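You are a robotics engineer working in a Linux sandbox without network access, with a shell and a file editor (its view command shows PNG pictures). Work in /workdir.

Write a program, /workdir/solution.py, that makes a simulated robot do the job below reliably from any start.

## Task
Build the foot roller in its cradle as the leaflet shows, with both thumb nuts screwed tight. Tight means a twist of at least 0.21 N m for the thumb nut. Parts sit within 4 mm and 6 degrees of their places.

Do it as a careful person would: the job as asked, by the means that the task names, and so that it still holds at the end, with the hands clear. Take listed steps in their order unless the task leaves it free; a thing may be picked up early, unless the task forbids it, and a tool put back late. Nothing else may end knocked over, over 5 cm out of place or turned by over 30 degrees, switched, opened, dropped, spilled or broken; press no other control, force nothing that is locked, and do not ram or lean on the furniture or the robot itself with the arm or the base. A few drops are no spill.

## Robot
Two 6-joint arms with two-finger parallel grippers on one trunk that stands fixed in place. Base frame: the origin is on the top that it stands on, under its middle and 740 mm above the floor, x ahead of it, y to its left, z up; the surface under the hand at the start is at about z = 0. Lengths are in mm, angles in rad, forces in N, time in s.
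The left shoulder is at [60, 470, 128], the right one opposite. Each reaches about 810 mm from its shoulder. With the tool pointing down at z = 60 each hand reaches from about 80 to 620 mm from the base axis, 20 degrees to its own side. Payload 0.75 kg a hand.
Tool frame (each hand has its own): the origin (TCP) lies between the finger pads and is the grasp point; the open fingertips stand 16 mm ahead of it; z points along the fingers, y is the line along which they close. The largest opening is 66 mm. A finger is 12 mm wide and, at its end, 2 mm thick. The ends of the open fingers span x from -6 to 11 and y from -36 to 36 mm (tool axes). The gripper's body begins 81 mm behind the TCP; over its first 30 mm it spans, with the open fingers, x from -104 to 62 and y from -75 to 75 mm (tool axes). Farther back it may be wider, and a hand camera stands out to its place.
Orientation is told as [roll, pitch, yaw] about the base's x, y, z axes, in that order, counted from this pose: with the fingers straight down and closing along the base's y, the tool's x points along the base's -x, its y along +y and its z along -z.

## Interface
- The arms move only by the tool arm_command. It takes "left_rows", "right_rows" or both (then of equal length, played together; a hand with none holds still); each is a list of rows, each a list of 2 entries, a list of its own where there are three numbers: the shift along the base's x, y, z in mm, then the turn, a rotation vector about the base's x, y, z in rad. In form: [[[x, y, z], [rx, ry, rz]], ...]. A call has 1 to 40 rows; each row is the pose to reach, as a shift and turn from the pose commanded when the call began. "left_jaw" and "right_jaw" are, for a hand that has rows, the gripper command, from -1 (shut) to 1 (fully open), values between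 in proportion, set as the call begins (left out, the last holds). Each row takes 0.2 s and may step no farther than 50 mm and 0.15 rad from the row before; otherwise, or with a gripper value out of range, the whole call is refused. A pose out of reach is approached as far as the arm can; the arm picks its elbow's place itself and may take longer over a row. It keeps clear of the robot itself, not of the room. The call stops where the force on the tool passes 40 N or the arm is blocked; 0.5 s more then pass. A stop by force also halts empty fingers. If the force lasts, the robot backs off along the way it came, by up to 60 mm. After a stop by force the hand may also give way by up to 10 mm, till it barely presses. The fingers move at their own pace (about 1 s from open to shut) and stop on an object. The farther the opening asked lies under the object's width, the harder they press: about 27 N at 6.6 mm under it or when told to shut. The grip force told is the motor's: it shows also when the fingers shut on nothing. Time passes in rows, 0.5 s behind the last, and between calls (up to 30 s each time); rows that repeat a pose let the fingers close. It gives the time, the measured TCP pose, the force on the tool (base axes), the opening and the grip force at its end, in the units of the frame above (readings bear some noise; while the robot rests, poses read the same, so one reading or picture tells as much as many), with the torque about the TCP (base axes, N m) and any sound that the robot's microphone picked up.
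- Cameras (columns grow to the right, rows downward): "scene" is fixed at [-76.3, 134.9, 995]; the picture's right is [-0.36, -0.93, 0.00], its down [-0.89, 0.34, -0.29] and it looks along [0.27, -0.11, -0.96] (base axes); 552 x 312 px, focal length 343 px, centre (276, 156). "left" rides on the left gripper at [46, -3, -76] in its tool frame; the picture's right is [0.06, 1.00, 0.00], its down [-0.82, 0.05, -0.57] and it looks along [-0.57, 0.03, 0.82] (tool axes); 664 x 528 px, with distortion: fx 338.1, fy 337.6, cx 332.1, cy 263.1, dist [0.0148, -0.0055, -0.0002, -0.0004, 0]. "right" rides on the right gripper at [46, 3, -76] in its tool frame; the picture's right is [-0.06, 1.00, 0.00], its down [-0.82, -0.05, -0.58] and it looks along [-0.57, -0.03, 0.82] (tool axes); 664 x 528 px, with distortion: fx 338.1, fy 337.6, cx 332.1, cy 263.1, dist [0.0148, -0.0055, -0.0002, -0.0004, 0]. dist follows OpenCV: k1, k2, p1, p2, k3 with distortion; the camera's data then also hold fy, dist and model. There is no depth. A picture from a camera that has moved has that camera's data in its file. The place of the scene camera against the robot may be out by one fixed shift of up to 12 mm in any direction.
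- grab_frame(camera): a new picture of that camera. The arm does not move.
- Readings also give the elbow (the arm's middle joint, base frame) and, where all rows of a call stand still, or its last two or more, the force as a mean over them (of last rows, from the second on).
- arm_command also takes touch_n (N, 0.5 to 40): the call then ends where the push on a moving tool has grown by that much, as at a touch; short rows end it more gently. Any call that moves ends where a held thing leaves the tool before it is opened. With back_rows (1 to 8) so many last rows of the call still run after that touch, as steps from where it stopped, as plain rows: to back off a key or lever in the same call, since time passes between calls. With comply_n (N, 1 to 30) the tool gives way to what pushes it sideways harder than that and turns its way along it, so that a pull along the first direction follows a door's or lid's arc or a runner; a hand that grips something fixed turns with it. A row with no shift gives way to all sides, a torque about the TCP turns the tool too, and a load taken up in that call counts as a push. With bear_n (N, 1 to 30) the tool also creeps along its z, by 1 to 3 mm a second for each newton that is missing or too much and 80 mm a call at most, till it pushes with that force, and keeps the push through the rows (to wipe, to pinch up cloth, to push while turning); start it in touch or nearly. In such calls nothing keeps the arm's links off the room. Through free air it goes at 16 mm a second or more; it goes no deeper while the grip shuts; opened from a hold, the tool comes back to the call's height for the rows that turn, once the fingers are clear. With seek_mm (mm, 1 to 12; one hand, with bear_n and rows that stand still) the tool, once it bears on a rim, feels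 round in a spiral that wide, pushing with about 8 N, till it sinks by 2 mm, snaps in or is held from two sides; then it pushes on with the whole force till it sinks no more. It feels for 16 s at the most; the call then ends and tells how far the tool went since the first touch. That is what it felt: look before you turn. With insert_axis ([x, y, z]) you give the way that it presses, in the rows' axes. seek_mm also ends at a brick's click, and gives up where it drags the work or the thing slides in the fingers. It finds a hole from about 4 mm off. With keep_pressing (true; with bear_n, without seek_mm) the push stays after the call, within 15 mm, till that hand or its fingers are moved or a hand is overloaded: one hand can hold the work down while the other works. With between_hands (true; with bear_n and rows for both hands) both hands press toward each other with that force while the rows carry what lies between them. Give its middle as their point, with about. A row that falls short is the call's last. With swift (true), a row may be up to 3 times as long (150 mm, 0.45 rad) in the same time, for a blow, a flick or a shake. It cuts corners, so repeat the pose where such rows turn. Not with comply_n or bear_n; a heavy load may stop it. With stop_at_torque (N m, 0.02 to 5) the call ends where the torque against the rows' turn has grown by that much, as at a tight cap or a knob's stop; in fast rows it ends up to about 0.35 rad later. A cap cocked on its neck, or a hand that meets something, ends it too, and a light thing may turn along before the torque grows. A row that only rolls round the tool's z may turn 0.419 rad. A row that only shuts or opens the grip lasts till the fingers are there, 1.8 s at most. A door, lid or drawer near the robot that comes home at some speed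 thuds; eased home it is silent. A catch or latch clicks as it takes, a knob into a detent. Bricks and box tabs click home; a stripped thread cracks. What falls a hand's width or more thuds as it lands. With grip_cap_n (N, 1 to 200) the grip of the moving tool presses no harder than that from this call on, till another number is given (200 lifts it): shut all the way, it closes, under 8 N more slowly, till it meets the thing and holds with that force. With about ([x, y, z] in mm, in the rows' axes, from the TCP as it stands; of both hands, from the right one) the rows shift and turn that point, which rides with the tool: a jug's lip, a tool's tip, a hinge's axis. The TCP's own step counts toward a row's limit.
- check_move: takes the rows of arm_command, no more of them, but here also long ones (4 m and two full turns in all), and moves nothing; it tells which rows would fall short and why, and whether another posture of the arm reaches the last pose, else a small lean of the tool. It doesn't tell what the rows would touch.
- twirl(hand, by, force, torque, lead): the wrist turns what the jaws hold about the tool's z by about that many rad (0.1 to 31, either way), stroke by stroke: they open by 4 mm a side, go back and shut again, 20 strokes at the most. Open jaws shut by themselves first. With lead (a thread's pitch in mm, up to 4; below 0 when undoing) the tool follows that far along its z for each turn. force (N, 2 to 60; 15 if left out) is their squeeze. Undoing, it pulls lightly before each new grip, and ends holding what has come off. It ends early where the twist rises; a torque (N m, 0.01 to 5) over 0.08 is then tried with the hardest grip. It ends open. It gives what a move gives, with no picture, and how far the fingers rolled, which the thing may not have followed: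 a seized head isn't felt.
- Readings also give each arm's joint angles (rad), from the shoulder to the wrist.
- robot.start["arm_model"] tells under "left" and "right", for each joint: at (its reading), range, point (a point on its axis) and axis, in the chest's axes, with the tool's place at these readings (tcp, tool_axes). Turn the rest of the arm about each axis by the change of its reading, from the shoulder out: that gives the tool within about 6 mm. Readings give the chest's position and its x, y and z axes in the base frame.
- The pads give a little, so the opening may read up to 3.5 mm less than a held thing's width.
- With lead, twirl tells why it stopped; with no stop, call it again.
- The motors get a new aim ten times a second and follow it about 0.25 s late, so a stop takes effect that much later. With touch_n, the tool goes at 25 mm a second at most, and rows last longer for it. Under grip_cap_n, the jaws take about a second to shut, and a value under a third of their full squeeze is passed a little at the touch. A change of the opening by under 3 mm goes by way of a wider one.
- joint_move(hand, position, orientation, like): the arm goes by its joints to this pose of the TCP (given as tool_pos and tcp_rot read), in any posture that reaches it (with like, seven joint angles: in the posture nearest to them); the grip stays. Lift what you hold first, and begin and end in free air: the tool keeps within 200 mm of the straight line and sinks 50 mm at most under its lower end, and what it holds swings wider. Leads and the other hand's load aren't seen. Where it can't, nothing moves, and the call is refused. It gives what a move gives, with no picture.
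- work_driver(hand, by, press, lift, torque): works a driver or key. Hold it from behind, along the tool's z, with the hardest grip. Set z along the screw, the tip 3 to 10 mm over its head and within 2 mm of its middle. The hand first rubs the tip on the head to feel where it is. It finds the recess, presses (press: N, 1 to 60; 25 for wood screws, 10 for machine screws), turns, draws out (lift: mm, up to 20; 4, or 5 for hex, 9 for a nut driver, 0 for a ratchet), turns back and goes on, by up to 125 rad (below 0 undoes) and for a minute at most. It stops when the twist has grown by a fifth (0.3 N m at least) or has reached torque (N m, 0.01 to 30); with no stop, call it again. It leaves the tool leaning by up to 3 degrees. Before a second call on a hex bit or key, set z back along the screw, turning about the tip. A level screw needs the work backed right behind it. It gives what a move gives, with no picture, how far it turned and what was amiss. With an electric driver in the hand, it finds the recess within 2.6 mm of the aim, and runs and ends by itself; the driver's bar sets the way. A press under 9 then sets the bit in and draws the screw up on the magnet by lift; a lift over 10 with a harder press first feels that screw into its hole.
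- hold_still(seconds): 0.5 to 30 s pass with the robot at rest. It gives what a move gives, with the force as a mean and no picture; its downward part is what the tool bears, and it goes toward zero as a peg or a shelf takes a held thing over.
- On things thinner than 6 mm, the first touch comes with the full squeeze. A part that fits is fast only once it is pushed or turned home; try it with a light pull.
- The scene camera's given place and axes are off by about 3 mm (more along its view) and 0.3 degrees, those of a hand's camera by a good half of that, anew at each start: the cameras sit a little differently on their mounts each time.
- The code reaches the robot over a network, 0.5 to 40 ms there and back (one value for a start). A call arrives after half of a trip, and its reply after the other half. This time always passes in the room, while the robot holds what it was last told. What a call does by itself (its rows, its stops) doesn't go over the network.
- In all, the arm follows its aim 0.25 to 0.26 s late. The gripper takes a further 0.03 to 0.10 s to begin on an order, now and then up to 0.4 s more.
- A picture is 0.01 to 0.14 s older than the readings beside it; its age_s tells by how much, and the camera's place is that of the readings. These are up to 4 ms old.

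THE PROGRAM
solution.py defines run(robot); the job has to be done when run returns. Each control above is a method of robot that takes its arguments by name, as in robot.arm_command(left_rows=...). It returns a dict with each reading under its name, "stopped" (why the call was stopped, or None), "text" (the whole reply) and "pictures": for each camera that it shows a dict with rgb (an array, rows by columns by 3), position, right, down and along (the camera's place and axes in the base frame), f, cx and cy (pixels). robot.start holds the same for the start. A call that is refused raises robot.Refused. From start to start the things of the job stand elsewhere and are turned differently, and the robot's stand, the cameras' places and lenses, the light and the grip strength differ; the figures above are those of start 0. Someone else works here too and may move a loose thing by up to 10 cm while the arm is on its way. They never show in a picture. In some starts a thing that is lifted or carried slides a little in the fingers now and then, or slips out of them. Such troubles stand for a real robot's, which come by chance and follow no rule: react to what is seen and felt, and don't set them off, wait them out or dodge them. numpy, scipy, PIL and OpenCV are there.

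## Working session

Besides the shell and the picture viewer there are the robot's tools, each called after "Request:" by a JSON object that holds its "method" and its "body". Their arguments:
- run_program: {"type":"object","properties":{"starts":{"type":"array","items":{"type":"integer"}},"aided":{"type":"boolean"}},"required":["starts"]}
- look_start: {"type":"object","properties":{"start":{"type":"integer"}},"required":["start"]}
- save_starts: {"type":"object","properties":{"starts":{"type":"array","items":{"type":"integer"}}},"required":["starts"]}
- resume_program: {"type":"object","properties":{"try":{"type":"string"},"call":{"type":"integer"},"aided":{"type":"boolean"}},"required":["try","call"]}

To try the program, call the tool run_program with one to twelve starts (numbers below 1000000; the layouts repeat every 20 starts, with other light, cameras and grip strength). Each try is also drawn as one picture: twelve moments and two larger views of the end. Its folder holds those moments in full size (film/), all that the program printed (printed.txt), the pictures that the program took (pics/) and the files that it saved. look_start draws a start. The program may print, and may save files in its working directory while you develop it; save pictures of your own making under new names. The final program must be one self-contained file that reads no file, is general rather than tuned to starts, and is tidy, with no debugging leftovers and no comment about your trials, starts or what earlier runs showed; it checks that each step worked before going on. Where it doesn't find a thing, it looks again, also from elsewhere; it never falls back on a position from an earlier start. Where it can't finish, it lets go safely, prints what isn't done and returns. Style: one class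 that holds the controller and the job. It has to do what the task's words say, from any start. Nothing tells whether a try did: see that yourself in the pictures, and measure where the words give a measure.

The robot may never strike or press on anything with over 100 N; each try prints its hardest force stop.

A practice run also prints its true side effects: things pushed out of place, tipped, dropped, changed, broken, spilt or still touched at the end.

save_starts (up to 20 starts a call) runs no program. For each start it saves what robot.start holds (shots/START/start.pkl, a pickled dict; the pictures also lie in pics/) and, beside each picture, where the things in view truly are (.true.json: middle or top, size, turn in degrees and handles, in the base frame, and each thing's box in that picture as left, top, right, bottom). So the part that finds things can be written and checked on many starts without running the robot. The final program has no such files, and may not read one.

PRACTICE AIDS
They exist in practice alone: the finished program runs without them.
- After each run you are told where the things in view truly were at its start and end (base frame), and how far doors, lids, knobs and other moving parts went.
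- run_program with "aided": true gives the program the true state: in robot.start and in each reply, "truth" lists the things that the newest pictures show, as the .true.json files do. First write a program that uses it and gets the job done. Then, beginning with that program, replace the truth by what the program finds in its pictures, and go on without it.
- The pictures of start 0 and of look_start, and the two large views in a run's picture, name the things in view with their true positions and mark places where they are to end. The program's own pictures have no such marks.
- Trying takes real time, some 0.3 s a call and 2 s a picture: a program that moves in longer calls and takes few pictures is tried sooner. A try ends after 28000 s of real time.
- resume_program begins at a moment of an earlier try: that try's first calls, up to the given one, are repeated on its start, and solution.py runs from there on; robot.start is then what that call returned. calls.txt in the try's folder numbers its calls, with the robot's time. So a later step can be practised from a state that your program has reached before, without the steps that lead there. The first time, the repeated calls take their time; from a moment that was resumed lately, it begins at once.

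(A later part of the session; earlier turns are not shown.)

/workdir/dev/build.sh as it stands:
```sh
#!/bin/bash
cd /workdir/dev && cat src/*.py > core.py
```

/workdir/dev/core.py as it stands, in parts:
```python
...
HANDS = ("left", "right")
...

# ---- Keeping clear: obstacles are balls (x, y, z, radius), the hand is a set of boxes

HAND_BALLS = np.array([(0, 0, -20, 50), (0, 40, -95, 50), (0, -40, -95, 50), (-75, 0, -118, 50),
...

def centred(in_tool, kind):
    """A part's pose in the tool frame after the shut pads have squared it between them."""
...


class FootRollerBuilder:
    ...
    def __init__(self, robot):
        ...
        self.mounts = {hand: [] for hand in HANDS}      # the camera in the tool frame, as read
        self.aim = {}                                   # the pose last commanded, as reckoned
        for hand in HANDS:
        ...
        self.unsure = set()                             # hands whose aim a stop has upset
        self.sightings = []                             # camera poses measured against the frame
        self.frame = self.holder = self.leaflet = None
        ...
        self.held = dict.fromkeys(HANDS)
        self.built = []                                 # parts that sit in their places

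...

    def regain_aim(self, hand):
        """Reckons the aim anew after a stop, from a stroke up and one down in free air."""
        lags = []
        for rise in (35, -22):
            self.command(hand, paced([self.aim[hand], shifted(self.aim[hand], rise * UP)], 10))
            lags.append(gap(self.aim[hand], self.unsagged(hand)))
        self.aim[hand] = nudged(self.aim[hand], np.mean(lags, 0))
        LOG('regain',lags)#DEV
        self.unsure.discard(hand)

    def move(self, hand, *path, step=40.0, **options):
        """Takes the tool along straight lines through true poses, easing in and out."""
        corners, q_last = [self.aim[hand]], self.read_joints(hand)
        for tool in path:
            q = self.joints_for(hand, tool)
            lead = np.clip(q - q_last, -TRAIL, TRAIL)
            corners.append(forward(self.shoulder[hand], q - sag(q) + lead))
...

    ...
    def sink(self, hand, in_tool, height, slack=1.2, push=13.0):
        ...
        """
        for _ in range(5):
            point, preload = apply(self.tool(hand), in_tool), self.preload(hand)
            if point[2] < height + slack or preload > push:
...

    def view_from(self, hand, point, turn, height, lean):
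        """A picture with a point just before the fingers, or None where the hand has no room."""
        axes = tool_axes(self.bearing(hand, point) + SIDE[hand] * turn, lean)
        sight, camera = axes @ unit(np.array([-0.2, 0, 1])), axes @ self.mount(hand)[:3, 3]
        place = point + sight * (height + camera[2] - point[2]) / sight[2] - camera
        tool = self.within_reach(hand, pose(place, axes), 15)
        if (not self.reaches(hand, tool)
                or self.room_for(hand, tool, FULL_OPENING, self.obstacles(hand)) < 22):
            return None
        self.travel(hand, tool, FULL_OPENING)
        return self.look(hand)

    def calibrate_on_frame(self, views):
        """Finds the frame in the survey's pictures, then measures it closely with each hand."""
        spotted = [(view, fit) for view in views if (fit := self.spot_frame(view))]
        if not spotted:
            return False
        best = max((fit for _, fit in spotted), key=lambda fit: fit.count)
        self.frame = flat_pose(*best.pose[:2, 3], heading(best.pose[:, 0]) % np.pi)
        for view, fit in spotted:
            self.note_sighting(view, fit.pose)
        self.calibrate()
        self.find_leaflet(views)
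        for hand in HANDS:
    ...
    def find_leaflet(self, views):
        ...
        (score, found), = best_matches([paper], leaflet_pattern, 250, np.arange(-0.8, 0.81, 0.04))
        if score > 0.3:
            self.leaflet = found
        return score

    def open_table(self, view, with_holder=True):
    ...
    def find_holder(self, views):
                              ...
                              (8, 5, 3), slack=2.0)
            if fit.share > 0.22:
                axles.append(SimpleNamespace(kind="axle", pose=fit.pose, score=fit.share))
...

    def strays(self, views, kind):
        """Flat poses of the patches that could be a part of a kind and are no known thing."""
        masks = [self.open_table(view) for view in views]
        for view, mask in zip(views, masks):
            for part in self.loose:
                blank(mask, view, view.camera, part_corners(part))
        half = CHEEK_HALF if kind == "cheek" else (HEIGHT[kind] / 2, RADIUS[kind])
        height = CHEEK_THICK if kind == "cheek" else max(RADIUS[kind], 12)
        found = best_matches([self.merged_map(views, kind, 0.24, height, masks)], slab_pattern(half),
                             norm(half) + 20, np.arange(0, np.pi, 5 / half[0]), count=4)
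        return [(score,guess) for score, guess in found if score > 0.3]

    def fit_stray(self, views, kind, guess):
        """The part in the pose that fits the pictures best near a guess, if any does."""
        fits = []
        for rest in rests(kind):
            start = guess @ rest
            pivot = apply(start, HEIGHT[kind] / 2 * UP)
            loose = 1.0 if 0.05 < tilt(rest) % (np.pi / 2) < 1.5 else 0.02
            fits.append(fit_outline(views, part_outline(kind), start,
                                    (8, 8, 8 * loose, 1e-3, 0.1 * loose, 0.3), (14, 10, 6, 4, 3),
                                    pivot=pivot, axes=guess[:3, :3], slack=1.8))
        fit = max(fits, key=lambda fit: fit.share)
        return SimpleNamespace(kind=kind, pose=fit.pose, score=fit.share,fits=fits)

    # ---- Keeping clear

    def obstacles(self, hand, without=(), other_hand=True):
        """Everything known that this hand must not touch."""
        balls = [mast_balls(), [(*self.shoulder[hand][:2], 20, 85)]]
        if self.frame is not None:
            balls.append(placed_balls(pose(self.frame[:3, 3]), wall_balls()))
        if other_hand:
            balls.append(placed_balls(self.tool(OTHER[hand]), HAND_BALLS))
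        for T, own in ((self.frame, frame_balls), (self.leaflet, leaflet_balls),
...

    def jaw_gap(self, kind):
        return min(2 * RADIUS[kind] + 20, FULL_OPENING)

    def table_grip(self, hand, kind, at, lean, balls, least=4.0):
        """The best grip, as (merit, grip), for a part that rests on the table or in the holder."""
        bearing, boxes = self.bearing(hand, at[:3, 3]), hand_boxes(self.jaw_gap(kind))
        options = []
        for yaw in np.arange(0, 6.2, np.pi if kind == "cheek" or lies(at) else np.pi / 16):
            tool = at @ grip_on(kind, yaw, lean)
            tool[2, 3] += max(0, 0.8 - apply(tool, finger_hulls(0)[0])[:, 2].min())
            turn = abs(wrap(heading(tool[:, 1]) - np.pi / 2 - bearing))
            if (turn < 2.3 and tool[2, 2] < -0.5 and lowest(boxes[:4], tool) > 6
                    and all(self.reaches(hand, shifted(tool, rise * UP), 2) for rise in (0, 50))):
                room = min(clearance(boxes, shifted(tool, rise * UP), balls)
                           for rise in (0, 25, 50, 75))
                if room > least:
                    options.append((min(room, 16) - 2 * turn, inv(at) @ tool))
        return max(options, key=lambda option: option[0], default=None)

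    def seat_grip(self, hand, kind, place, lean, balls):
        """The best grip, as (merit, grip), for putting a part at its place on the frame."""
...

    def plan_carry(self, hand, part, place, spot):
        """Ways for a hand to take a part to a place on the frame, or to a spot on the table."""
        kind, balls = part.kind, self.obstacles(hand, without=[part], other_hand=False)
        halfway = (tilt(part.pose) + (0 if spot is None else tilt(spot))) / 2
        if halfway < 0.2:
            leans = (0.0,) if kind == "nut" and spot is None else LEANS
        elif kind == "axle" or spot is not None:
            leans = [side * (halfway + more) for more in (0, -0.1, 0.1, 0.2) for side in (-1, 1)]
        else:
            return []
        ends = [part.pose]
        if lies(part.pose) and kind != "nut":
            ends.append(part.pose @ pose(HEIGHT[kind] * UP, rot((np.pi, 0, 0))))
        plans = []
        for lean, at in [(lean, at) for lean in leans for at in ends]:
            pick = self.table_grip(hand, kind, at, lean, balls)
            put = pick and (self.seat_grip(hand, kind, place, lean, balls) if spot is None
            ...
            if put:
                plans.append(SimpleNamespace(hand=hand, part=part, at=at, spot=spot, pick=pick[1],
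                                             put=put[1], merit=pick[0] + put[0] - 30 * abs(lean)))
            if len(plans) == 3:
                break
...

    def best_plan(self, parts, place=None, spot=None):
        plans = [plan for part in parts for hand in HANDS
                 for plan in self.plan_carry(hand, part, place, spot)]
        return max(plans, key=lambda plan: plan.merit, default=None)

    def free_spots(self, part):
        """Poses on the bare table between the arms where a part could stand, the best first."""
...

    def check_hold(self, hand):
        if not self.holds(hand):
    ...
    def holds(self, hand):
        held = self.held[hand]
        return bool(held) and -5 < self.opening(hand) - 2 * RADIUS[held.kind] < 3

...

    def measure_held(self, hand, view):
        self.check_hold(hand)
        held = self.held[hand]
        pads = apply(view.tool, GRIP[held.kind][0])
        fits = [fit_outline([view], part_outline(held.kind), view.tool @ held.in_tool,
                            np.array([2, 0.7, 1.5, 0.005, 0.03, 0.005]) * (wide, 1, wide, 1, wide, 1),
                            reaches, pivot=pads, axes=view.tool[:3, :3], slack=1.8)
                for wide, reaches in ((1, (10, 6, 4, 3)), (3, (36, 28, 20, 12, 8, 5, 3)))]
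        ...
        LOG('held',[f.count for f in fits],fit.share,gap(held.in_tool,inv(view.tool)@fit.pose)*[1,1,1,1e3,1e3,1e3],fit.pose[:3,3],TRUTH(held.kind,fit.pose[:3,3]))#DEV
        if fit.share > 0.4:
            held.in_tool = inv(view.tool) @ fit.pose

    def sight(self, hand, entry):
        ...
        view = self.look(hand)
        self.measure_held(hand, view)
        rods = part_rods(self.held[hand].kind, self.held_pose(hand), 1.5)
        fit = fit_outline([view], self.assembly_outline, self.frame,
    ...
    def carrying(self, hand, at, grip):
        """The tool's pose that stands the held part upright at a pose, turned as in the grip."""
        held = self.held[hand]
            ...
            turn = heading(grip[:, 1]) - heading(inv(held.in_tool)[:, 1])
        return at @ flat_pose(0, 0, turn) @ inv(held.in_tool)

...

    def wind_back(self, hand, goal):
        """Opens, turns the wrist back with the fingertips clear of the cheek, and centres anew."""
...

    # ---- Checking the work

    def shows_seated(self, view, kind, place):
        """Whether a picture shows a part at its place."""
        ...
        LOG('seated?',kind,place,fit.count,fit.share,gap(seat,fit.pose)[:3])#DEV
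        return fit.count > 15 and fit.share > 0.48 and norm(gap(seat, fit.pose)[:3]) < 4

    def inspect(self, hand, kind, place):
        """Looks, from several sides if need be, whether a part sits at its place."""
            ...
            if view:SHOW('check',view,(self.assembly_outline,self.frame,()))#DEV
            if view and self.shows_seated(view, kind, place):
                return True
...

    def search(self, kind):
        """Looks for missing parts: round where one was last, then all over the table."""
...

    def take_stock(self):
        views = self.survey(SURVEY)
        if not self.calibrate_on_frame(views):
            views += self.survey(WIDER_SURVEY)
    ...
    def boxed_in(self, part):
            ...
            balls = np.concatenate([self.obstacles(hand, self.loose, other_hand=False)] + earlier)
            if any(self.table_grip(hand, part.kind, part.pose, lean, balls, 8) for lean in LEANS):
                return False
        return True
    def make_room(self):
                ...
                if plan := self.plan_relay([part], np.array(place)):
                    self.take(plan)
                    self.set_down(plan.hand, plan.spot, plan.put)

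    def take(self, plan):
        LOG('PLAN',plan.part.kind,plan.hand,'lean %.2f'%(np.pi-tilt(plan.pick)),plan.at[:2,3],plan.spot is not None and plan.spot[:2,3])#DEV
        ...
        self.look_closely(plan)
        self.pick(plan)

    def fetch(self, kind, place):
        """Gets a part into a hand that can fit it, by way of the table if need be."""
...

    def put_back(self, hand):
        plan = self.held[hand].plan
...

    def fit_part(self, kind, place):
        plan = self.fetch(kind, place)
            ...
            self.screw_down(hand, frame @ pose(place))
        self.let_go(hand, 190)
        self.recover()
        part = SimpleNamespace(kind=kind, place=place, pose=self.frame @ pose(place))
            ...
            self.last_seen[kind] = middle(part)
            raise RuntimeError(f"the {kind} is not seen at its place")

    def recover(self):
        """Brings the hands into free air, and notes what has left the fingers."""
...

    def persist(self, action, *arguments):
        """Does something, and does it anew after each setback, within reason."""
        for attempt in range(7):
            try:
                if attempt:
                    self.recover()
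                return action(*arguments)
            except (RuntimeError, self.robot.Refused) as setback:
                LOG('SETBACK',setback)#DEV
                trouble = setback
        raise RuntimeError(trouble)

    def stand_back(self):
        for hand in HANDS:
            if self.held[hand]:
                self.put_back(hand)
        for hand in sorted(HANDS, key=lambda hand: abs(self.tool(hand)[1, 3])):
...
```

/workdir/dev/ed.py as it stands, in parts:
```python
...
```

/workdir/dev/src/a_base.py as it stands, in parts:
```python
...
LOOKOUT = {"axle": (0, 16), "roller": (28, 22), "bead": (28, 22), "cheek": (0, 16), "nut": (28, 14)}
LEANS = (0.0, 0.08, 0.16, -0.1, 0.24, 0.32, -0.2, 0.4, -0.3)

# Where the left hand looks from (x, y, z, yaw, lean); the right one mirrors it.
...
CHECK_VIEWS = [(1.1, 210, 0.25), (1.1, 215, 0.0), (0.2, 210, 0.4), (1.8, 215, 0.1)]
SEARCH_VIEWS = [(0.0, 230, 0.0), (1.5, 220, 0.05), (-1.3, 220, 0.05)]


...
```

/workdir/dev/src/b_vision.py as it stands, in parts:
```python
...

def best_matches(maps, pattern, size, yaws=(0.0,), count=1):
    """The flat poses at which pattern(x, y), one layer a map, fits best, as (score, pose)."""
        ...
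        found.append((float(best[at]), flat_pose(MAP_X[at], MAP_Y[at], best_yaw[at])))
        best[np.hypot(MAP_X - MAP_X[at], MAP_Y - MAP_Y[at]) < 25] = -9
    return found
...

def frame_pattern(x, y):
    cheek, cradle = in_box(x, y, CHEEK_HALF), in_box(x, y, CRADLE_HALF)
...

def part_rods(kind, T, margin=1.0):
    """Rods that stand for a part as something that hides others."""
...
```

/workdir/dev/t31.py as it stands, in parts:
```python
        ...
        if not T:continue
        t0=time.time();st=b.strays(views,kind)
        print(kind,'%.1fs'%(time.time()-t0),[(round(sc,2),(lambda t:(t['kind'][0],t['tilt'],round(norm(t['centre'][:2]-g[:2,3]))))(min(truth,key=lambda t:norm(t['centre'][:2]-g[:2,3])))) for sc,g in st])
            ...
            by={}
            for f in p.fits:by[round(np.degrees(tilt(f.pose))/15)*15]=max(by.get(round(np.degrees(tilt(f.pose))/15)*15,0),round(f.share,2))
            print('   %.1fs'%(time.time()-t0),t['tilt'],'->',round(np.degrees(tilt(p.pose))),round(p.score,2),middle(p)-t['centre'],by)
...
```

```bash
cd /workdir/dev; python - <<'EOF'
from ed import *
# ---- constants
sub('''LEANS = (0.0, 0.08, 0.16, -0.1, 0.24, 0.32, -0.2, 0.4, -0.3)
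''','''
# How far the hand may lean from a gripped part's axis: to fit it, and to move it on the table.
LEANS = (0.0, 0.08, 0.16, -0.1, 0.24, 0.32, -0.2, 0.4, -0.3)
TABLE_LEANS = LEANS + (-0.45, 0.55, -0.6, 0.7, -0.75)
''')
sub('''SEARCH_VIEWS = [(0.0, 230, 0.0), (1.5, 220, 0.05), (-1.3, 220, 0.05)]
''','''SEARCH_VIEWS = [(0.0, 240, 0.0), (1.6, 230, 0.05), (-1.4, 230, 0.05)]
CLOSE_VIEWS = [(0.0, 130, 0.2), (1.5, 130, 0.2), (-1.3, 130, 0.2)]
''')
# ---- outlines
sub('''def part_rods(''','''def leaflet_outline(_):
    side = np.array([0, LEAFLET_WIDTH / 2, 0])
    slope = np.array([LEAFLET_LEAN, 0, LEAFLET_HEIGHT]) / 2
    return np.concatenate([line_edge(-side, side, -unit(slope), "paper", 12)]
                          + [line_edge(end, end + slope, unit(end), "paper")
                             for end in (-side, side)])


def part_rods(''')
sub('''        if score > 0.3:
            self.leaflet = found
        return score
''','''        if score > 0.3:
            self.leaflet = fit_outline(views, leaflet_outline, found, (8, 12, 0.1, 1e-4, 1e-4, 0.03),
                                       (22, 14, 8), slack=4.0).pose
''')
# ---- grips
span('def centred(in_tool, kind):',None,'''def grip_poses(kind, at, lean):
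    """Tool poses that grip a part, leant so far from its axis; with no lean given, by its ends."""
    if lean is None:
        turns = [tool_axes(heading(at[:, 2]) + side * np.pi / 2, swing)
                 for side in (-1, 1) for swing in (0, -0.3, 0.3, -0.6, 0.6)]
        return [pose(apply(at, GRIP[kind][1] * UP), axes) @ pose(
            -grip_offset(kind, at[:3, 2] @ axes[:, 1])) for axes in turns]
    step = np.pi if kind == "cheek" or lies(at) else np.pi / 16
    return [at @ grip_on(kind, yaw, lean) for yaw in np.arange(0, 6.2, step)]


def by_ends(grip):
    return abs(grip[2, 1]) > 0.7


def grip_width(kind, grip):
    return HEIGHT[kind] if by_ends(grip) else 2 * RADIUS[kind]


def jaw_gap(kind, grip):
    return min(grip_width(kind, grip) + 20, FULL_OPENING)


def centred(in_tool, kind):
    """A part's pose in the tool frame after the shut pads have squared it between them."""
    pads, across = apply(in_tool, GRIP[kind][1] * UP), in_tool[:3, 1]
    if by_ends(inv(in_tool)):
        pads, across = apply(in_tool, HEIGHT[kind] / 2 * UP), in_tool[:3, 2]
    elif kind != "cheek":
        across = unit(np.eye(3)[1] - in_tool[1, 2] * in_tool[:3, 2])
    turn = np.cross(across, (0, np.sign(across[1]), 0))
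    return nudged(in_tool, np.r_[0, -pads[1], 0, turn], pads)


''')
sub('''        return [pose(apply(at, GRIP[kind][1] * UP), axes) @ pose(
            -grip_offset(kind, at[:3, 2] @ axes[:, 1])) for axes in turns]
''','''        centre = apply(at, HEIGHT[kind] / 2 * UP)
        return [pose(centre - axes @ GRIP[kind][0], axes) for axes in turns]
''')
# ---- aim
span('''        self.aim = {} ''','''        self.sightings = []  ''','''        self.aim = {hand: self.unsagged(hand) for hand in HANDS}    # the pose last commanded
        self.unsure = set(HANDS)                        # hands whose aim is only guessed
''')
span('    def regain_aim(self, hand):','    def move(self','''    def regain_aim(self, hand):
        """Commands the guessed aim outright, in free air, so that it is exactly known again."""
        aim = self.within_reach(hand, self.aim[hand])
        angles = Rotation.from_matrix(aim[:3, :3] @ FINGERS_DOWN).as_euler("xyz")
        self.unsure.discard(hand)
        try:
            self.reading = self.robot.joint_move(
                hand=hand, position=aim[:3, 3].tolist(), orientation=angles.tolist(),
                like=self.reading[hand + "_joint angles"])
        except self.robot.Refused:
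            LOG('REFUSED joint_move')#DEV
            return
        self.aim[hand] = self.unsagged(hand) if self.reading["stopped"] else aim
        LOG('regain',gap(aim,self.unsagged(hand)),self.reading['stopped'])#DEV

''')
sub('''        self.built = []  ''','''        self.on_stud = None                             # how the nut now on a stud was gripped
        self.built = []  ''')
# ---- views
span('    def view_from(self','    def calibrate_on_frame','''    def view_from(self, hand, point, turn, height, lean):
        """A picture with a point just before the fingers, or None where the hand has no room."""
        axes = tool_axes(self.bearing(hand, point) + SIDE[hand] * turn, lean)
        sight, camera = axes @ unit(np.array([-0.2, 0, 1])), axes @ self.mount(hand)[:3, 3]
        for level in [height] + list(range(height + 40, 215, 40)):
            place = point + sight * (level + camera[2] - point[2]) / sight[2] - camera
            tool = self.within_reach(hand, pose(place, axes), 15)
            if (self.reaches(hand, tool)
                    and self.room_for(hand, tool, FULL_OPENING, self.obstacles(hand)) > 22):
                self.travel(hand, tool, FULL_OPENING)
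                return self.look(hand)
        return None

    def views_of(self, point, angles):
        """Pictures of a point of the table from several sides, by the hand that gets there best."""
        views = []
        for hand in sorted(HANDS, key=lambda hand: -SIDE[hand] * point[1]):
            if len(views) < 2 and norm((point - self.shoulder[hand])[:2]) < 720:
                self.park(OTHER[hand])
                views += [view for angle in angles if (view := self.view_from(hand, point, *angle))]
        return views

''')
sub('''            if fit.share > 0.22:''','''            if fit.share > 0.33:''')
span('    def strays(self','    # ---- Keeping clear\n','''    def strays(self, views, kind):
        """Flat poses of the patches that could be a part of a kind and are no known thing."""
        masks = [self.open_table(view) for view in views]
        for view, mask in zip(views, masks):
            for part in self.loose:
                blank(mask, view, view.camera, part_corners(part))
        half = CHEEK_HALF if kind == "cheek" else (HEIGHT[kind] / 2, RADIUS[kind])
        seen = self.merged_map(views, kind, 0.24, np.clip(RADIUS[kind], 10, 16), masks)
        found = best_matches([np.maximum(seen + 0.5, 0) * (seen != 0)], patch_pattern(half),
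                             norm(half) + 20, np.arange(0, np.pi, 5 / half[0]), count=3,
                             apart=half[0] + 20)
        LOG('strays',kind,[(round(s,2),g[:2,3]) for s,g in found])#DEV
        self.dbg=found#DEV
        return [guess for score, guess in found if score > 0.12]

    def fit_stray(self, views, kind, guess):
        """The part in the pose that fits the pictures best near a guess, if any does."""
        rods = sum((part_rods(part.kind, part.pose, 0) for part in self.loose + self.built), [])
        fits = []
        for rest in rests(kind):
            free = 1.0 if 0.05 < tilt(rest) % (np.pi / 2) < 1.5 else 0.03
            fits.append(fit_outline(
                views, part_outline(kind), guess @ rest, (8, 8, 8 * free, 1e-3, 0.1 * free, 0.3),
                (18, 12, 7, 4, 3), rods, apply(guess @ rest, HEIGHT[kind] / 2 * UP),
                guess[:3, :3], slack=1.8))
        fit = max(fits, key=lambda fit: fit.count * fit.share)
        self.fits=fits#DEV
        LOG('stray',kind,fit.count,fit.share,'tilt %.0f'%np.degrees(tilt(fit.pose)),apply(fit.pose,HEIGHT[kind]/2*UP),TRUTH(kind,fit.pose[:3,3]))#DEV
        for i,v in enumerate(views):SHOW('stray%d'%i,v,(part_outline(kind),fit.pose,rods))#DEV
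        if fit.count < 40 or fit.share < 0.5:
            return None
        return SimpleNamespace(kind=kind, pose=fit.pose, score=fit.share)

''')
sub('''def best_matches(maps, pattern, size, yaws=(0.0,), count=1):''','''def best_matches(maps, pattern, size, yaws=(0.0,), count=1, apart=25.0):''')
sub('''MAP_Y - MAP_Y[at]) < 25] = -9''','''MAP_Y - MAP_Y[at]) < apart] = -9''')
sub('''def frame_pattern(''','''def patch_pattern(half):
    def pattern(x, y):
        inside, around = in_box(x, y, half), in_box(x, y, half, 18) - in_box(x, y, half, 6)
        return [inside / inside.sum() - around / around.sum()]
    return pattern


def frame_pattern(''')
# ---- planning
span('    def jaw_gap(self, kind):','    def seat_grip(','''    def table_grip(self, hand, kind, at, lean, balls, least=4.0):
        """The best grip, as (merit, grip), for a part that rests on the table or in the holder."""
        bearing, options = self.bearing(hand, at[:3, 3]), []
        for tool in grip_poses(kind, at, lean):
            tool[2, 3] += max(0, 0.8 - apply(tool, finger_hulls(0)[0])[:, 2].min())
            boxes = hand_boxes(jaw_gap(kind, inv(at) @ tool))
            way = [tool, tool @ pose(-50 * UP), shifted(tool, 50 * UP)]
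            turn = abs(wrap(heading(tool[:, 1]) - np.pi / 2 - bearing))
            if (turn < 2.5 and tool[2, 2] < -0.5 and lowest(boxes[:4], tool) > 6
                    and all(self.reaches(hand, stop, 2) for stop in way)):
                way += [shifted(stop, 25 * UP) for stop in way]
                room = min(clearance(boxes, stop, balls) for stop in way)
                if room > least:
                    options.append((min(room, 16) - 2 * turn - 6 * tool[2, 2], inv(at) @ tool))
        return max(options, key=lambda option: option[0], default=None)

''')
sub('''        if halfway < 0.2:
            leans = (0.0,) if kind == "nut" and spot is None else LEANS
        elif kind == "axle" or spot is not None:
            leans = [side * (halfway + more) for more in (0, -0.1, 0.1, 0.2) for side in (-1, 1)]
        else:
            return []
        ends = [part.pose]
        if lies(part.pose) and kind != "nut":
            ends.append(part.pose @ pose(HEIGHT[kind] * UP, rot((np.pi, 0, 0))))
        plans = []
        for lean, at in [(lean, at) for lean in leans for at in ends]:
''','''        plans = []
        for at, lean in ways_to_grip(part, spot):
''')
sub('''        halfway = (tilt(part.pose) + (0 if spot is None else tilt(spot))) / 2
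''','')
sub('''                plans.append(SimpleNamespace(hand=hand, part=part, at=at, spot=spot, pick=pick[1],
                                             put=put[1], merit=pick[0] + put[0] - 30 * abs(lean)))
''','''                merit = pick[0] + put[0] - (0 if lies(at) else 30 * abs(lean))
                plans.append(SimpleNamespace(hand=hand, part=part, at=at, spot=spot, pick=pick[1],
                                             put=put[1], merit=merit))
''')
sub('''def by_ends(''','''def ways_to_grip(part, spot):
    """Poses of a part, and leans of the hand, for taking it to a spot (None: to the frame).

    A part is turned up or over by a hand that leans half of the way at either end of the carry.
    """
    if tilt(part.pose) < 0.4:
        leans = TABLE_LEANS if spot is not None else (0.0,) if part.kind == "nut" else LEANS
        return [(part.pose, lean) for lean in leans]
    if spot is None and part.kind != "axle":
        return []
    ends, goal = [part.pose], 0 if spot is None else tilt(spot)
    if part.kind != "nut":
        ends.append(part.pose @ pose(HEIGHT[part.kind] * UP, rot((np.pi, 0, 0))))
    ways = [(at, side * ((tilt(at) + goal) / 2 + more))
            for more in (0, -0.1, 0.1, -0.2, 0.2) for side in (-1, 1) for at in ends]
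    if goal and lies(part.pose) and part.kind != "axle":
        ways.append((part.pose, None))
    return ways


def by_ends(''')
span('    def free_spots(self','    def check_hold(','''    def free_spots(self, part, lying):
        """Poses for a part on the bare table between the arms, the best first."""
        balls = self.obstacles("left", without=[part], other_hand=False)
        long = part.kind in ("cheek", "axle")
        half = np.add(CHEEK_HALF if long else (RADIUS[part.kind],) * 2, 20)
        boxes = np.array([[(*-half, 0), (*half, 170)]])
        spots = [flat_pose(x, y, yaw) for x in range(110, 440, 30) for y in range(-360, 361, 30)
                 for yaw in (np.arange(0, np.pi, np.pi / 4) if long or lying else (0,))]
        rooms = [clearance(boxes, spot, balls) for spot in spots]
        merits = [room - 0.05 * norm(spot[:2, 3] - part.pose[:2, 3]) - 0.1 * abs(spot[1, 3])
                  for room, spot in zip(rooms, spots)]
        rest = resting(part.kind, np.pi / 2 * lying)
        return [spots[index] @ rest for index in np.argsort(merits)[::-1] if rooms[index] > 0]

    def plan_relay(self, parts, place):
        """How to set one of the parts down where a hand can take it further.

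        That is upright if it can be, else lying so that it can be turned up next.
        """
        for lying in (False, True):
            for part in sorted(parts, key=lambda part: abs(part.pose[1, 3])):
                if tilt(part.pose) < 0.4 if lying else part.kind == "axle":
                    continue
                for spot in self.free_spots(part, lying)[:120]:
                    there = SimpleNamespace(kind=part.kind, pose=spot)
                    upright = pose(spot[:3, 3] * (1, 1, 0)) if lying and part.kind != "axle" else None
                    plan = self.best_plan([part], spot=spot)
                    onward = plan and self.best_plan([there], place, upright, [part])
                    if onward and self.reaches(onward.hand,
                                               shifted(onward.at @ onward.pick, 50 * UP), 12):
                        return plan
        return None

    # ---- Picking up and setting down

    def follow_holder(self, view):
        """Notes how far the holder, and the axles in it, have shifted."""
        fit = fit_outline([view], holder_outline, self.holder, (5, 5, 0.3, 1e-3, 1e-3, 0.05),
                          (24, 14, 7, 4), slack=1.8)
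        LOG('holder',fit.count,fit.share,gap(self.holder,fit.pose))#DEV
        if fit.count > 15 and fit.share > 0.5:
            change, self.holder = fit.pose @ inv(self.holder), fit.pose
            for part in self.known("axle"):
                part.pose = part.pose if lies(part.pose) else change @ part.pose

    def look_closely(self, hand, part):
        """Looks at a part from just above its grip, to see where exactly it is by now."""
        view = self.look(hand)
        stocked = part.kind == "axle" and not lies(part.pose)
        if stocked:
            self.follow_holder(view)
        outline = stocked_axle_outline if stocked else part_outline(part.kind)
        turn = 0.06 if part.kind == "cheek" or lies(part.pose) else 1e-3
        fit = fit_outline([view], outline, part.pose, (4, 4, 0.4, 1e-3, 1e-3, turn),
                          (18, 12, 7, 4, 3), pivot=middle(part), slack=1.8)
        LOG('close',part.kind,fit.count,fit.share,gap(part.pose,fit.pose)[:3],fit.pose[:3,3],TRUTH(part.kind,fit.pose[:3,3]))#DEV
        SHOW('close',view,(outline,fit.pose,()))#DEV
        if fit.count < 15 or fit.share < (0.3 if stocked else 0.45):
            self.forget(part)
            raise RuntimeError(f"the {part.kind} is not where it was")
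        part.pose = fit.pose

    def touch_down(self, hand, tool, in_tool):
        """Brings the tool from just above a pose down to it, minding one of its points."""
        goal = tool @ pose(in_tool)
        self.steer(hand, pose(in_tool), goal, 1.0)
        if self.sink(hand, in_tool, goal[2, 3])[2] > goal[2, 3] + 5:
            raise RuntimeError("something is in the way over the table")

    def pick(self, plan):
        """Comes down on a part, looking on the way, grips it and lifts it clear."""
        hand, part, kind = plan.hand, plan.part, plan.part.kind
        LOG('PLAN',kind,hand,'tilt %.2f lean %.2f %.2f'%(tilt(plan.at),np.pi-tilt(plan.at@plan.pick),plan.pick[2,0]),by_ends(plan.pick),plan.at[:2,3],plan.spot is not None and (plan.spot[:2,3],round(tilt(plan.spot),2)))#DEV
        part.pose = plan.at
        self.park(OTHER[hand])
        self.travel(hand, part.pose @ plan.pick @ pose(-(60 if kind == "axle" else 50) * UP),
                    FULL_OPENING)
        self.look_closely(hand, part)
        self.move(hand, shifted(part.pose @ plan.pick, 7 * UP), step=14,
                  opening=jaw_gap(kind, plan.pick))
        self.look_closely(hand, part)
        plan.at, tool = part.pose, part.pose @ plan.pick
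        self.touch_down(hand, tool, GRIP[kind][0])
        self.set_jaws(hand, 0, grip_cap_n=200)
        LOG('grip',gap(tool,self.tool(hand))[:3],self.opening(hand),self.reading[hand+'_finger_force'])#DEV
        self.forget(part)
        self.held[hand] = SimpleNamespace(
            kind=kind, plan=plan, in_tool=centred(inv(self.tool(hand)) @ part.pose, kind))
        self.check_hold(hand)
        self.move(hand, shifted(tool, 45 * UP), step=9)
        self.check_hold(hand)

    def set_down(self, hand, spot, grip):
        """Puts the held part on a spot of the table."""
        held = self.held[hand]
        self.travel(hand, self.carrying(hand, shifted(spot, 45 * UP), grip))
        self.measure_held(hand, self.look(hand))
        self.move(hand, self.carrying(hand, shifted(spot, 7 * UP), grip), step=14)
        self.touch_down(hand, self.carrying(hand, spot, grip), held.in_tool[:3, 3])
        self.loose.append(SimpleNamespace(kind=held.kind, pose=spot, score=1.0))
        self.let_go(hand, self.tool(hand)[2, 3] + 55)

''')
sub('''    def plan_carry(self, hand, part, place, spot):''','''    def plan_carry(self, hand, part, place, spot, without):''')
sub('''self.obstacles(hand, without=[part], other_hand=False)
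        plans = []''','''self.obstacles(hand, [part, *without], other_hand=False)
        plans = []''')
sub('''    def best_plan(self, parts, place=None, spot=None):''','''    def best_plan(self, parts, place=None, spot=None, without=()):''')
sub('''self.plan_carry(hand, part, place, spot)]''','''self.plan_carry(hand, part, place, spot, without)]''')
sub('''-5 < self.opening(hand) - 2 * RADIUS[held.kind] < 3''','''-5 < self.opening(hand) - grip_width(held.kind, held.plan.pick) < 3''')
sub('''    def measure_held(self, hand, view):
''','''    def measure_held(self, hand, view):
        """Measures how the part sits in the fingers; tells whether the picture showed that."""
''')
sub('''        fits = [fit_outline([view], part_outline(held.kind), view.tool @ held.in_tool,
                            np.array([2, 0.7, 1.5, 0.005, 0.03, 0.005]) * (wide, 1, wide, 1, wide, 1),
''','''        fits = [fit_outline([view], part_outline(held.kind), view.tool @ held.in_tool,
                            (2 * wide, 0.7, 1.5 * wide, 0.005, 0.03 * wide, 0.005),
''')
sub('''        if fit.share > 0.4:
            held.in_tool = inv(view.tool) @ fit.pose
''','''        if fit.share > 0.45:
            held.in_tool = inv(view.tool) @ fit.pose
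        return fit.share > 0.45
''')
sub('''        self.measure_held(hand, view)
        rods =''','''        if not self.measure_held(hand, view):
            raise RuntimeError(f"the {self.held[hand].kind} sits askew in the fingers")
        rods =''')
span('''        """The tool's pose that stands the held''','''        return at @ flat_pose(0, 0, turn)''','''        """The tool's pose that puts the held part at a pose, turned about it as in the grip."""
        held = self.held[hand]
        R = grip @ held.in_tool
        turn = np.arctan2(R[1, 0] - R[0, 1], R[0, 0] + R[1, 1])
        if held.kind == "cheek":
            turn = np.pi * round(turn / np.pi)
''')
# ---- nut
span('    def wind_back(self','    # ---- Checking the work','''    def wind_back(self, hand, goal, angle):
        """Opens, turns the wrist back with the fingertips clear of the cheek, and centres anew."""
        pads = GRIP["nut"][0]
        self.set_jaws(hand, 52, grip_cap_n=200)
        for share in (0.2, 0.8):
            low = goal[2, 3] - apply(self.tool(hand), pads)[2] + max(self.preload(hand), 0)
            if abs(low) > 1:
                self.command(hand, [shifted(self.aim[hand], np.clip(low, -2, 8) * UP)])
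            self.roll(hand, -share * angle)
        self.steer(hand, pose(pads), goal, 0.8)

    def tighten(self, hand, drag):
        """Turns a snug nut on in small steps till it is tight or the pads slip over its knurl.

        Gives the twist reached, less the wrist's own drag.
        """
        self.grip_nut(hand, 200)
        twists, reached = [0.0, 0.0], []
        for _ in range(24):
            self.roll(hand, 0.025)
            twists.append(self.twist(hand) - drag)
            reached.append(np.mean(twists[-3:]))
            if reached[-1] > TIGHTEN_TO or reached[-1] < max(reached) - 0.07:
                break
        LOG('tighten',drag,np.array(twists[2:]),self.reading[hand+'_finger_force'],TRUTH('nut',self.tool(hand)[:3,3]))#DEV
        return max(reached)

    def screw_down(self, hand, seat):
        """Runs the nut down stroke by stroke till the twist rises, then tightens it."""
        drags, snug, tries = [0.09], False, 0
        for _ in range(24):
            if snug:
                twist = self.tighten(hand, np.median(drags))
                if twist > max(TIGHTEN_TO - 0.02 * tries, TIGHT + 0.03):
                    return
                snug = twist > 0.07
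                tries += snug
            else:
                self.grip_nut(hand, 18)
                snug = self.roll(hand, ROLL_RANGE - self.read_joints(hand)[5], 0.2,
                                 stop_at_torque=0.08)
                drags += [] if snug else [self.twist(hand)]
                LOG('stroke',snug,self.twist(hand),self.opening(hand),(apply(self.tool(hand),GRIP['nut'][0])-seat[:3,3]).round(1),'%.1f'%self.preload(hand),(TRUTH('nut',seat[:3,3]) or [0])[1:],(TRUTH('frame',seat[:3,3]) or [0]*3)[2])#DEV
            wrist = self.read_joints(hand)[5]
            self.wind_back(hand, shifted(seat, max(17, 22 - len(drags)) * UP),
                           np.pi * (wrist > 2.0) if snug else wrist + ROLL_RANGE)
        raise RuntimeError("the nut does not get tight")

    def back_to_nut(self, place):
        """Brings the open fingers round the nut that was left on its stud, if it is still there."""
        hand, tool = self.on_stud.hand, self.on_stud.tool
        if not self.inspect(hand, "nut", place + 3 * UP, tolerance=7.0):
            self.on_stud, self.last_seen["nut"] = None, tool[:3, 3]
            return
        self.travel(hand, shifted(tool, 30 * UP), 52)
        self.move(hand, shifted(tool, 7 * UP), step=8)
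        self.touch_down(hand, tool, GRIP["nut"][0])

    def fit_nut(self, place):
        if self.on_stud:
            self.back_to_nut(place)
        if not self.on_stud:
            plan = self.fetch("nut", place)
            seat = self.lower_in(plan, place) @ pose(place)
            self.on_stud = SimpleNamespace(hand=plan.hand, tool=self.tool(plan.hand), seat=seat)
            CHECKPOINT('on stud')#DEV
        hand = self.on_stud.hand
        self.held[hand] = None
        self.command(hand, [shifted(self.aim[hand], np.clip(self.preload(hand) - 4, 0, 30) * UP)])
        self.look(hand)#DEV
        self.screw_down(hand, self.on_stud.seat)
        return hand

''')
sub('''    def shows_seated(self, view, kind, place):''','''    def shows_seated(self, view, kind, place, tolerance):''')
sub('''norm(gap(seat, fit.pose)[:3]) < 4''','''norm(gap(seat, fit.pose)[:3]) < tolerance''')
sub('''    def inspect(self, hand, kind, place):''','''    def inspect(self, hand, kind, place, tolerance=4.0):''')
sub('''self.shows_seated(view, kind, place):''','''self.shows_seated(view, kind, place, tolerance):''')
# ---- search
span('    def search(self, kind):','    def take_stock(','''    def search_views(self, kind):
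        """Sets of pictures: of where a part was last, of the frame's surroundings, of everything."""
        if kind in self.last_seen:
            yield self.views_of(self.last_seen.pop(kind) * (1, 1, 0), SEARCH_VIEWS)
        self.stand_back()
        yield [self.look("scene")]
        yield self.survey(SURVEY)
        for x in (90, -110):
            yield self.views_of(self.frame[:3, 3] + (x, 0, 0), SEARCH_VIEWS)
        self.stand_back()
        yield self.survey(WIDER_SURVEY)

    def search(self, kind):
        """Looks for the missing parts of a kind, in whatever pose they may have come to rest."""
        others = [other for other in KINDS[KINDS.index(kind):] if other != kind or kind == "axle"]
        examined = []
        for views in filter(None, self.search_views(kind)):
            if len(views) > 1:
                self.note_parts(views, others)
            for guess in self.strays(views, kind):
                if self.missing(kind) > 0 and all(norm(guess[:3, 3] - at) > 30 for at in examined):
                    examined.append(guess[:3, 3])
                    self.examine(kind, guess[:3, 3])
            if self.missing(kind) <= 0:
                return

    def examine(self, kind, point):
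        """Looks closely at a point of the table, and notes the part if there is one."""
        views = self.views_of(point, CLOSE_VIEWS)
        for guess in self.strays(views, kind) if views else ():
            if norm(guess[:3, 3] - point) < 80 and (part := self.fit_stray(views, kind, guess)):
                self.loose.append(part)
                return

''')
sub('''    def take_stock(self):
''','''    def take_stock(self):
        self.recover()
''')
sub('''balls, 8) for lean in LEANS):''','''balls, 8)
                   for lean in TABLE_LEANS):''')
span('    def take(self, plan):','    def fetch(','')
sub('''                    self.take(plan)
''','''                    self.pick(plan)
''')
span('''        for _ in range(5):
            parts = self.known(kind)''','    def put_back(','''        for _ in range(6):
            parts = self.known(kind)
            fallen = [part for part in parts if tilt(part.pose) > 0.4]
            plan = (self.best_plan(fallen, place) or self.plan_relay(fallen, place)
                    or self.best_plan(parts, place) or self.plan_relay(parts, place))
            if not plan:
                for part in parts:
                    self.forget(part)
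                break
            self.pick(plan)
            if plan.spot is None:
                return plan
            self.set_down(plan.hand, plan.spot, plan.put)
        raise LookupError(f"no {kind} is found within reach")

''')
span('    def fit_part(self','''        self.let_go(hand, 190)
        self.recover()''','''    def slip_on(self, kind, place):
        """Puts a part on; one that leaves the fingers right over its place may still be on."""
        plan = self.fetch(kind, place)
        try:
            self.lower_in(plan, place)
        except RuntimeError:
            miss = self.held_pose(plan.hand)[:3, 3] - apply(self.frame, place)
            if self.holds(plan.hand) or norm(miss[:2]) > 8:
                raise
        return plan.hand

    def fit_part(self, kind, place):
        hand = self.fit_nut(place) if kind == "nut" else self.slip_on(kind, place)
''')
sub('''            raise RuntimeError(f"the {kind} is not seen at its place")
''','''            raise RuntimeError(f"the {kind} is not seen at its place")
        self.on_stud = None
''')
span('    def persist(self','    def stand_back(','''    def persist(self, action, *arguments):
        """Does something, and does it anew after each setback, within reason."""
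        patience, trouble = 8, None
        while patience > 0:
            try:
                if trouble:
                    self.recover()
                return action(*arguments)
            except (RuntimeError, LookupError, self.robot.Refused) as setback:
                LOG('SETBACK',repr(setback))#DEV
                if type(setback) in (KeyError,IndexError):raise#DEV
                trouble = setback
                patience -= 3 if isinstance(setback, LookupError) else 1
        raise RuntimeError(trouble)

''')
EOF
./build.sh; python -c "import core"; sed -i 's/st=b.strays(views,kind)/b.strays(views,kind);st=b.dbg/; s/for f in p.fits:/for f in b.fits:/; s/            by={}/            by={}\n            if not p:print("   REJECTED",t["tilt"]);continue/; s/round(f.share,2))/round(f.share*f.count))/' t31.py; time python t31.py 0 2 3 5 6 7 8 10 | grep -v FALSE
```

```text
==  0
axle 0.9s [(0.61, ('a', 90, 3)), (0.23, ('r', 90, 30)), (0.17, ('a', 90, 82))]
   0.9s 90 -> 90 0.83 [ 1.6   3.07 -0.24] {90: 214, 75: 102}
roller 0.7s [(0.56, ('r', 90, 3)), (0.1, ('a', 90, 19)), (0.09, ('a', 90, 26))]
   0.2s 90 -> 90 0.68 [ 3.81 -1.29 -0.37] {0: 15, 90: 86}
==  2
axle 0.8s [(0.55, ('a', 90, 6)), (0.48, ('a', 90, 12)), (0.18, ('r', 90, 12))]
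   1.0s 90 -> 90 0.8 [-4.25  3.86 -0.17] {90: 210, 75: 83, 105: 100}
   0.9s 90 -> 90 0.89 [-2.87  3.51 -0.08] {90: 259, 105: 146}
roller 0.5s [(0.67, ('r', 90, 4)), (0.65, ('r', 90, 5)), (0.04, ('a', 90, 41))]
   0.2s 90 -> 90 0.84 [-2.71  4.18 -0.64] {0: 40, 90: 164}
   0.2s 90 -> 90 0.94 [-2.88  3.75 -0.65] {0: 34, 90: 235}
bead 0.5s [(0.52, ('b', 90, 6)), (0.49, ('b', 90, 4)), (0.13, ('b', 0, 360))]
   0.2s 90 -> 90 0.79 [-4.11  2.35 -0.5 ] {0: 71, 90: 138}
   0.2s 90 -> 90 0.77 [-3.66  3.43 -0.44] {0: 105, 90: 181}
==  3
axle 0.7s [(0.63, ('a', 90, 5)), (0.35, ('a', 65, 20)), (0.29, ('n', 90, 3))]
   0.8s 90 -> 90 0.81 [-2.19 -2.54 -0.1 ] {90: 207, 105: 102}
   0.7s 65 -> 65 0.9 [-2.82 -2.11  0.39] {60: 205, 75: 78, 90: 49, 105: 41}
roller 0.5s [(0.58, ('r', 105, 4)), (0.51, ('r', 180, 5)), (0.48, ('n', 90, 14))]
   0.2s 105 -> 90 0.66 [-5.03 -0.49 -5.39] {0: 80, 90: 101}
   0.1s 180 -> 0 0.97 [-1.18  0.74 -0.54] {0: 206, 90: 35}
bead 0.5s [(0.57, ('b', 90, 7)), (0.49, ('b', 0, 39)), (0.35, ('b', 0, 6))]
   0.2s 90 -> 90 0.69 [-6.13  0.29 -0.44] {0: 55, 90: 94}
cheek 0.8s [(0.45, ('c', 11, 2)), (0.2, ('b', 0, 41)), (0.11, ('b', 0, 36))]
   0.5s 11 -> 11 0.96 [-4.87 -0.86  0.39] {0: 90, 15: 466}
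nut 0.5s [(0.58, ('r', 180, 4)), (0.57, ('n', 90, 6)), (0.56, ('n', 180, 2))]
   0.4s 180 -> 90 0.58 [-24.38 -21.88   3.95] {0: 34, 180: 39, 90: 65}
   0.4s 90 -> 90 0.58 [-4.38  0.12 -0.05] {0: 34, 180: 39, 90: 65}
==  5
axle 0.7s [(0.53, ('a', 90, 3)), (0.23, ('r', 90, 26)), (0.22, ('r', 90, 25))]
   0.9s 90 -> 90 0.64 [-2.   -0.83  0.12] {75: 51, 60: 48, 90: 103, 105: 26, 120: 13}
   0.9s 67 -> 90 0.64 [  9.   -44.83 -21.88] {75: 51, 60: 48, 90: 103, 105: 26, 120: 13}
roller 0.6s [(0.68, ('r', 90, 2)), (0.66, ('r', 90, 2)), (0.31, ('a', 67, 22))]
   0.2s 90 -> 90 0.85 [-1.95 -0.88 -0.54] {0: 54, 90: 216}
   0.2s 90 -> 90 0.91 [-3.13  0.17 -0.45] {0: 65, 90: 209}
bead 0.5s [(0.54, ('b', 90, 4)), (0.12, ('r', 90, 431)), (0.09, ('b', 0, 258))]
   0.2s 90 -> 90 0.75 [-2.64 -1.16 -0.33] {0: 64, 90: 117}
==  6
axle 0.7s [(0.57, ('a', 90, 4)), (0.26, ('r', 90, 18)), (0.2, ('r', 90, 21))]
   0.8s 90 -> 91 0.93 [ 4.24  1.21 -6.65] {90: 253, 75: 146, 105: 95}
   MISSED 101 [358.0, 76.0, 41.0]
roller 0.5s [(0.65, ('r', 90, 4)), (0.63, ('r', 90, 2)), (0.12, ('r', 90, 45))]
   0.1s 90 -> 90 0.88 [ 2.44 -0.04 -0.51] {0: 18, 90: 92}
   0.2s 90 -> 90 0.95 [ 1.92  2.78 -0.65] {0: 37, 90: 186}
bead 0.5s [(0.49, ('b', 90, 5)), (0.46, ('b', 90, 3)), (0.08, ('n', 0, 236))]
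   0.2s 90 -> 90 0.9 [ 4.69  1.18 -0.51] {0: 84, 90: 168}
   0.2s 90 -> 90 0.72 [ 2.98  1.47 -0.51] {0: 54, 90: 97}
==  7
axle 0.6s [(0.27, ('a', 69, 8)), (0.18, ('a', 69, 78)), (0.14, ('r', 0, 322))]
   0.8s 69 -> 69 0.91 [ 2.99  3.08 -3.57] {75: 226, 60: 120, 90: 122}
bead 0.5s [(0.53, ('b', 90, 3)), (0.4, ('b', 180, 4)), (0.11, ('r', 0, 338))]
   0.2s 180 -> 0 0.83 [3.33 0.98 0.33] {0: 186, 90: 81}
   0.2s 90 -> 90 0.87 [ 4.14  1.25 -0.53] {0: 56, 90: 143}
==  8
axle 0.7s [(0.63, ('a', 90, 2)), (0.24, ('r', 90, 5)), (0.22, ('r', 90, 15))]
   0.8s 90 -> 90 0.88 [ 1.84  2.05 -0.03] {90: 242, 75: 109, 105: 96}
roller 0.5s [(0.69, ('r', 90, 4)), (0.65, ('r', 90, 4)), (0.32, ('n', 90, 4))]
   0.2s 90 -> 90 0.8 [-0.04  1.84 -0.55] {0: 62, 90: 125}
   0.2s 90 -> 90 0.94 [ 2.33  1.02 -0.48] {0: 43, 90: 178}
cheek 0.8s [(0.56, ('c', 10, 6)), (0.18, ('b', 0, 86)), (0.16, ('b', 0, 19))]
   0.6s 10 -> 9 0.99 [ 1.55  1.99 -0.2 ] {0: 225, 15: 577}
nut 0.5s [(0.68, ('n', 90, 4)), (0.59, ('r', 90, 12)), (0.58, ('r', 90, 12))]
   0.4s 90 -> 90 0.72 [0.53 1.62 0.11] {0: 118, 180: 79, 90: 148}
==  10
axle 0.7s [(0.59, ('a', 90, 2)), (0.57, ('a', 90, 2)), (0.26, ('r', 90, 2))]
   0.9s 90 -> 89 0.9 [ 2.35 -0.61  0.41] {90: 268, 75: 110, 105: 141}
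   0.9s 90 -> 90 0.89 [ 2.86 -1.42 -0.07] {90: 240, 75: 104, 105: 108}
roller 0.5s [(0.68, ('r', 90, 6)), (0.67, ('r', 90, 3)), (0.06, ('a', 90, 17))]
   0.2s 90 -> 90 0.77 [ 3.43 -0.86 -0.59] {0: 33, 90: 140}
   0.2s 90 -> 90 0.83 [ 2.97 -0.76 -0.68] {0: 50, 90: 168}
bead 0.5s [(0.52, ('b', 90, 3)), (0.49, ('b', 90, 4)), (0.06, ('b', 90, 222))]
   0.2s 90 -> 90 0.83 [ 3.92 -0.99 -0.63] {0: 83, 90: 176}
   0.2s 90 -> 90 0.79 [ 2.85 -0.27 -0.24] {0: 73, 90: 150}
real	2m23.939s
user	2m23.059s
sys	0m1.499s
```

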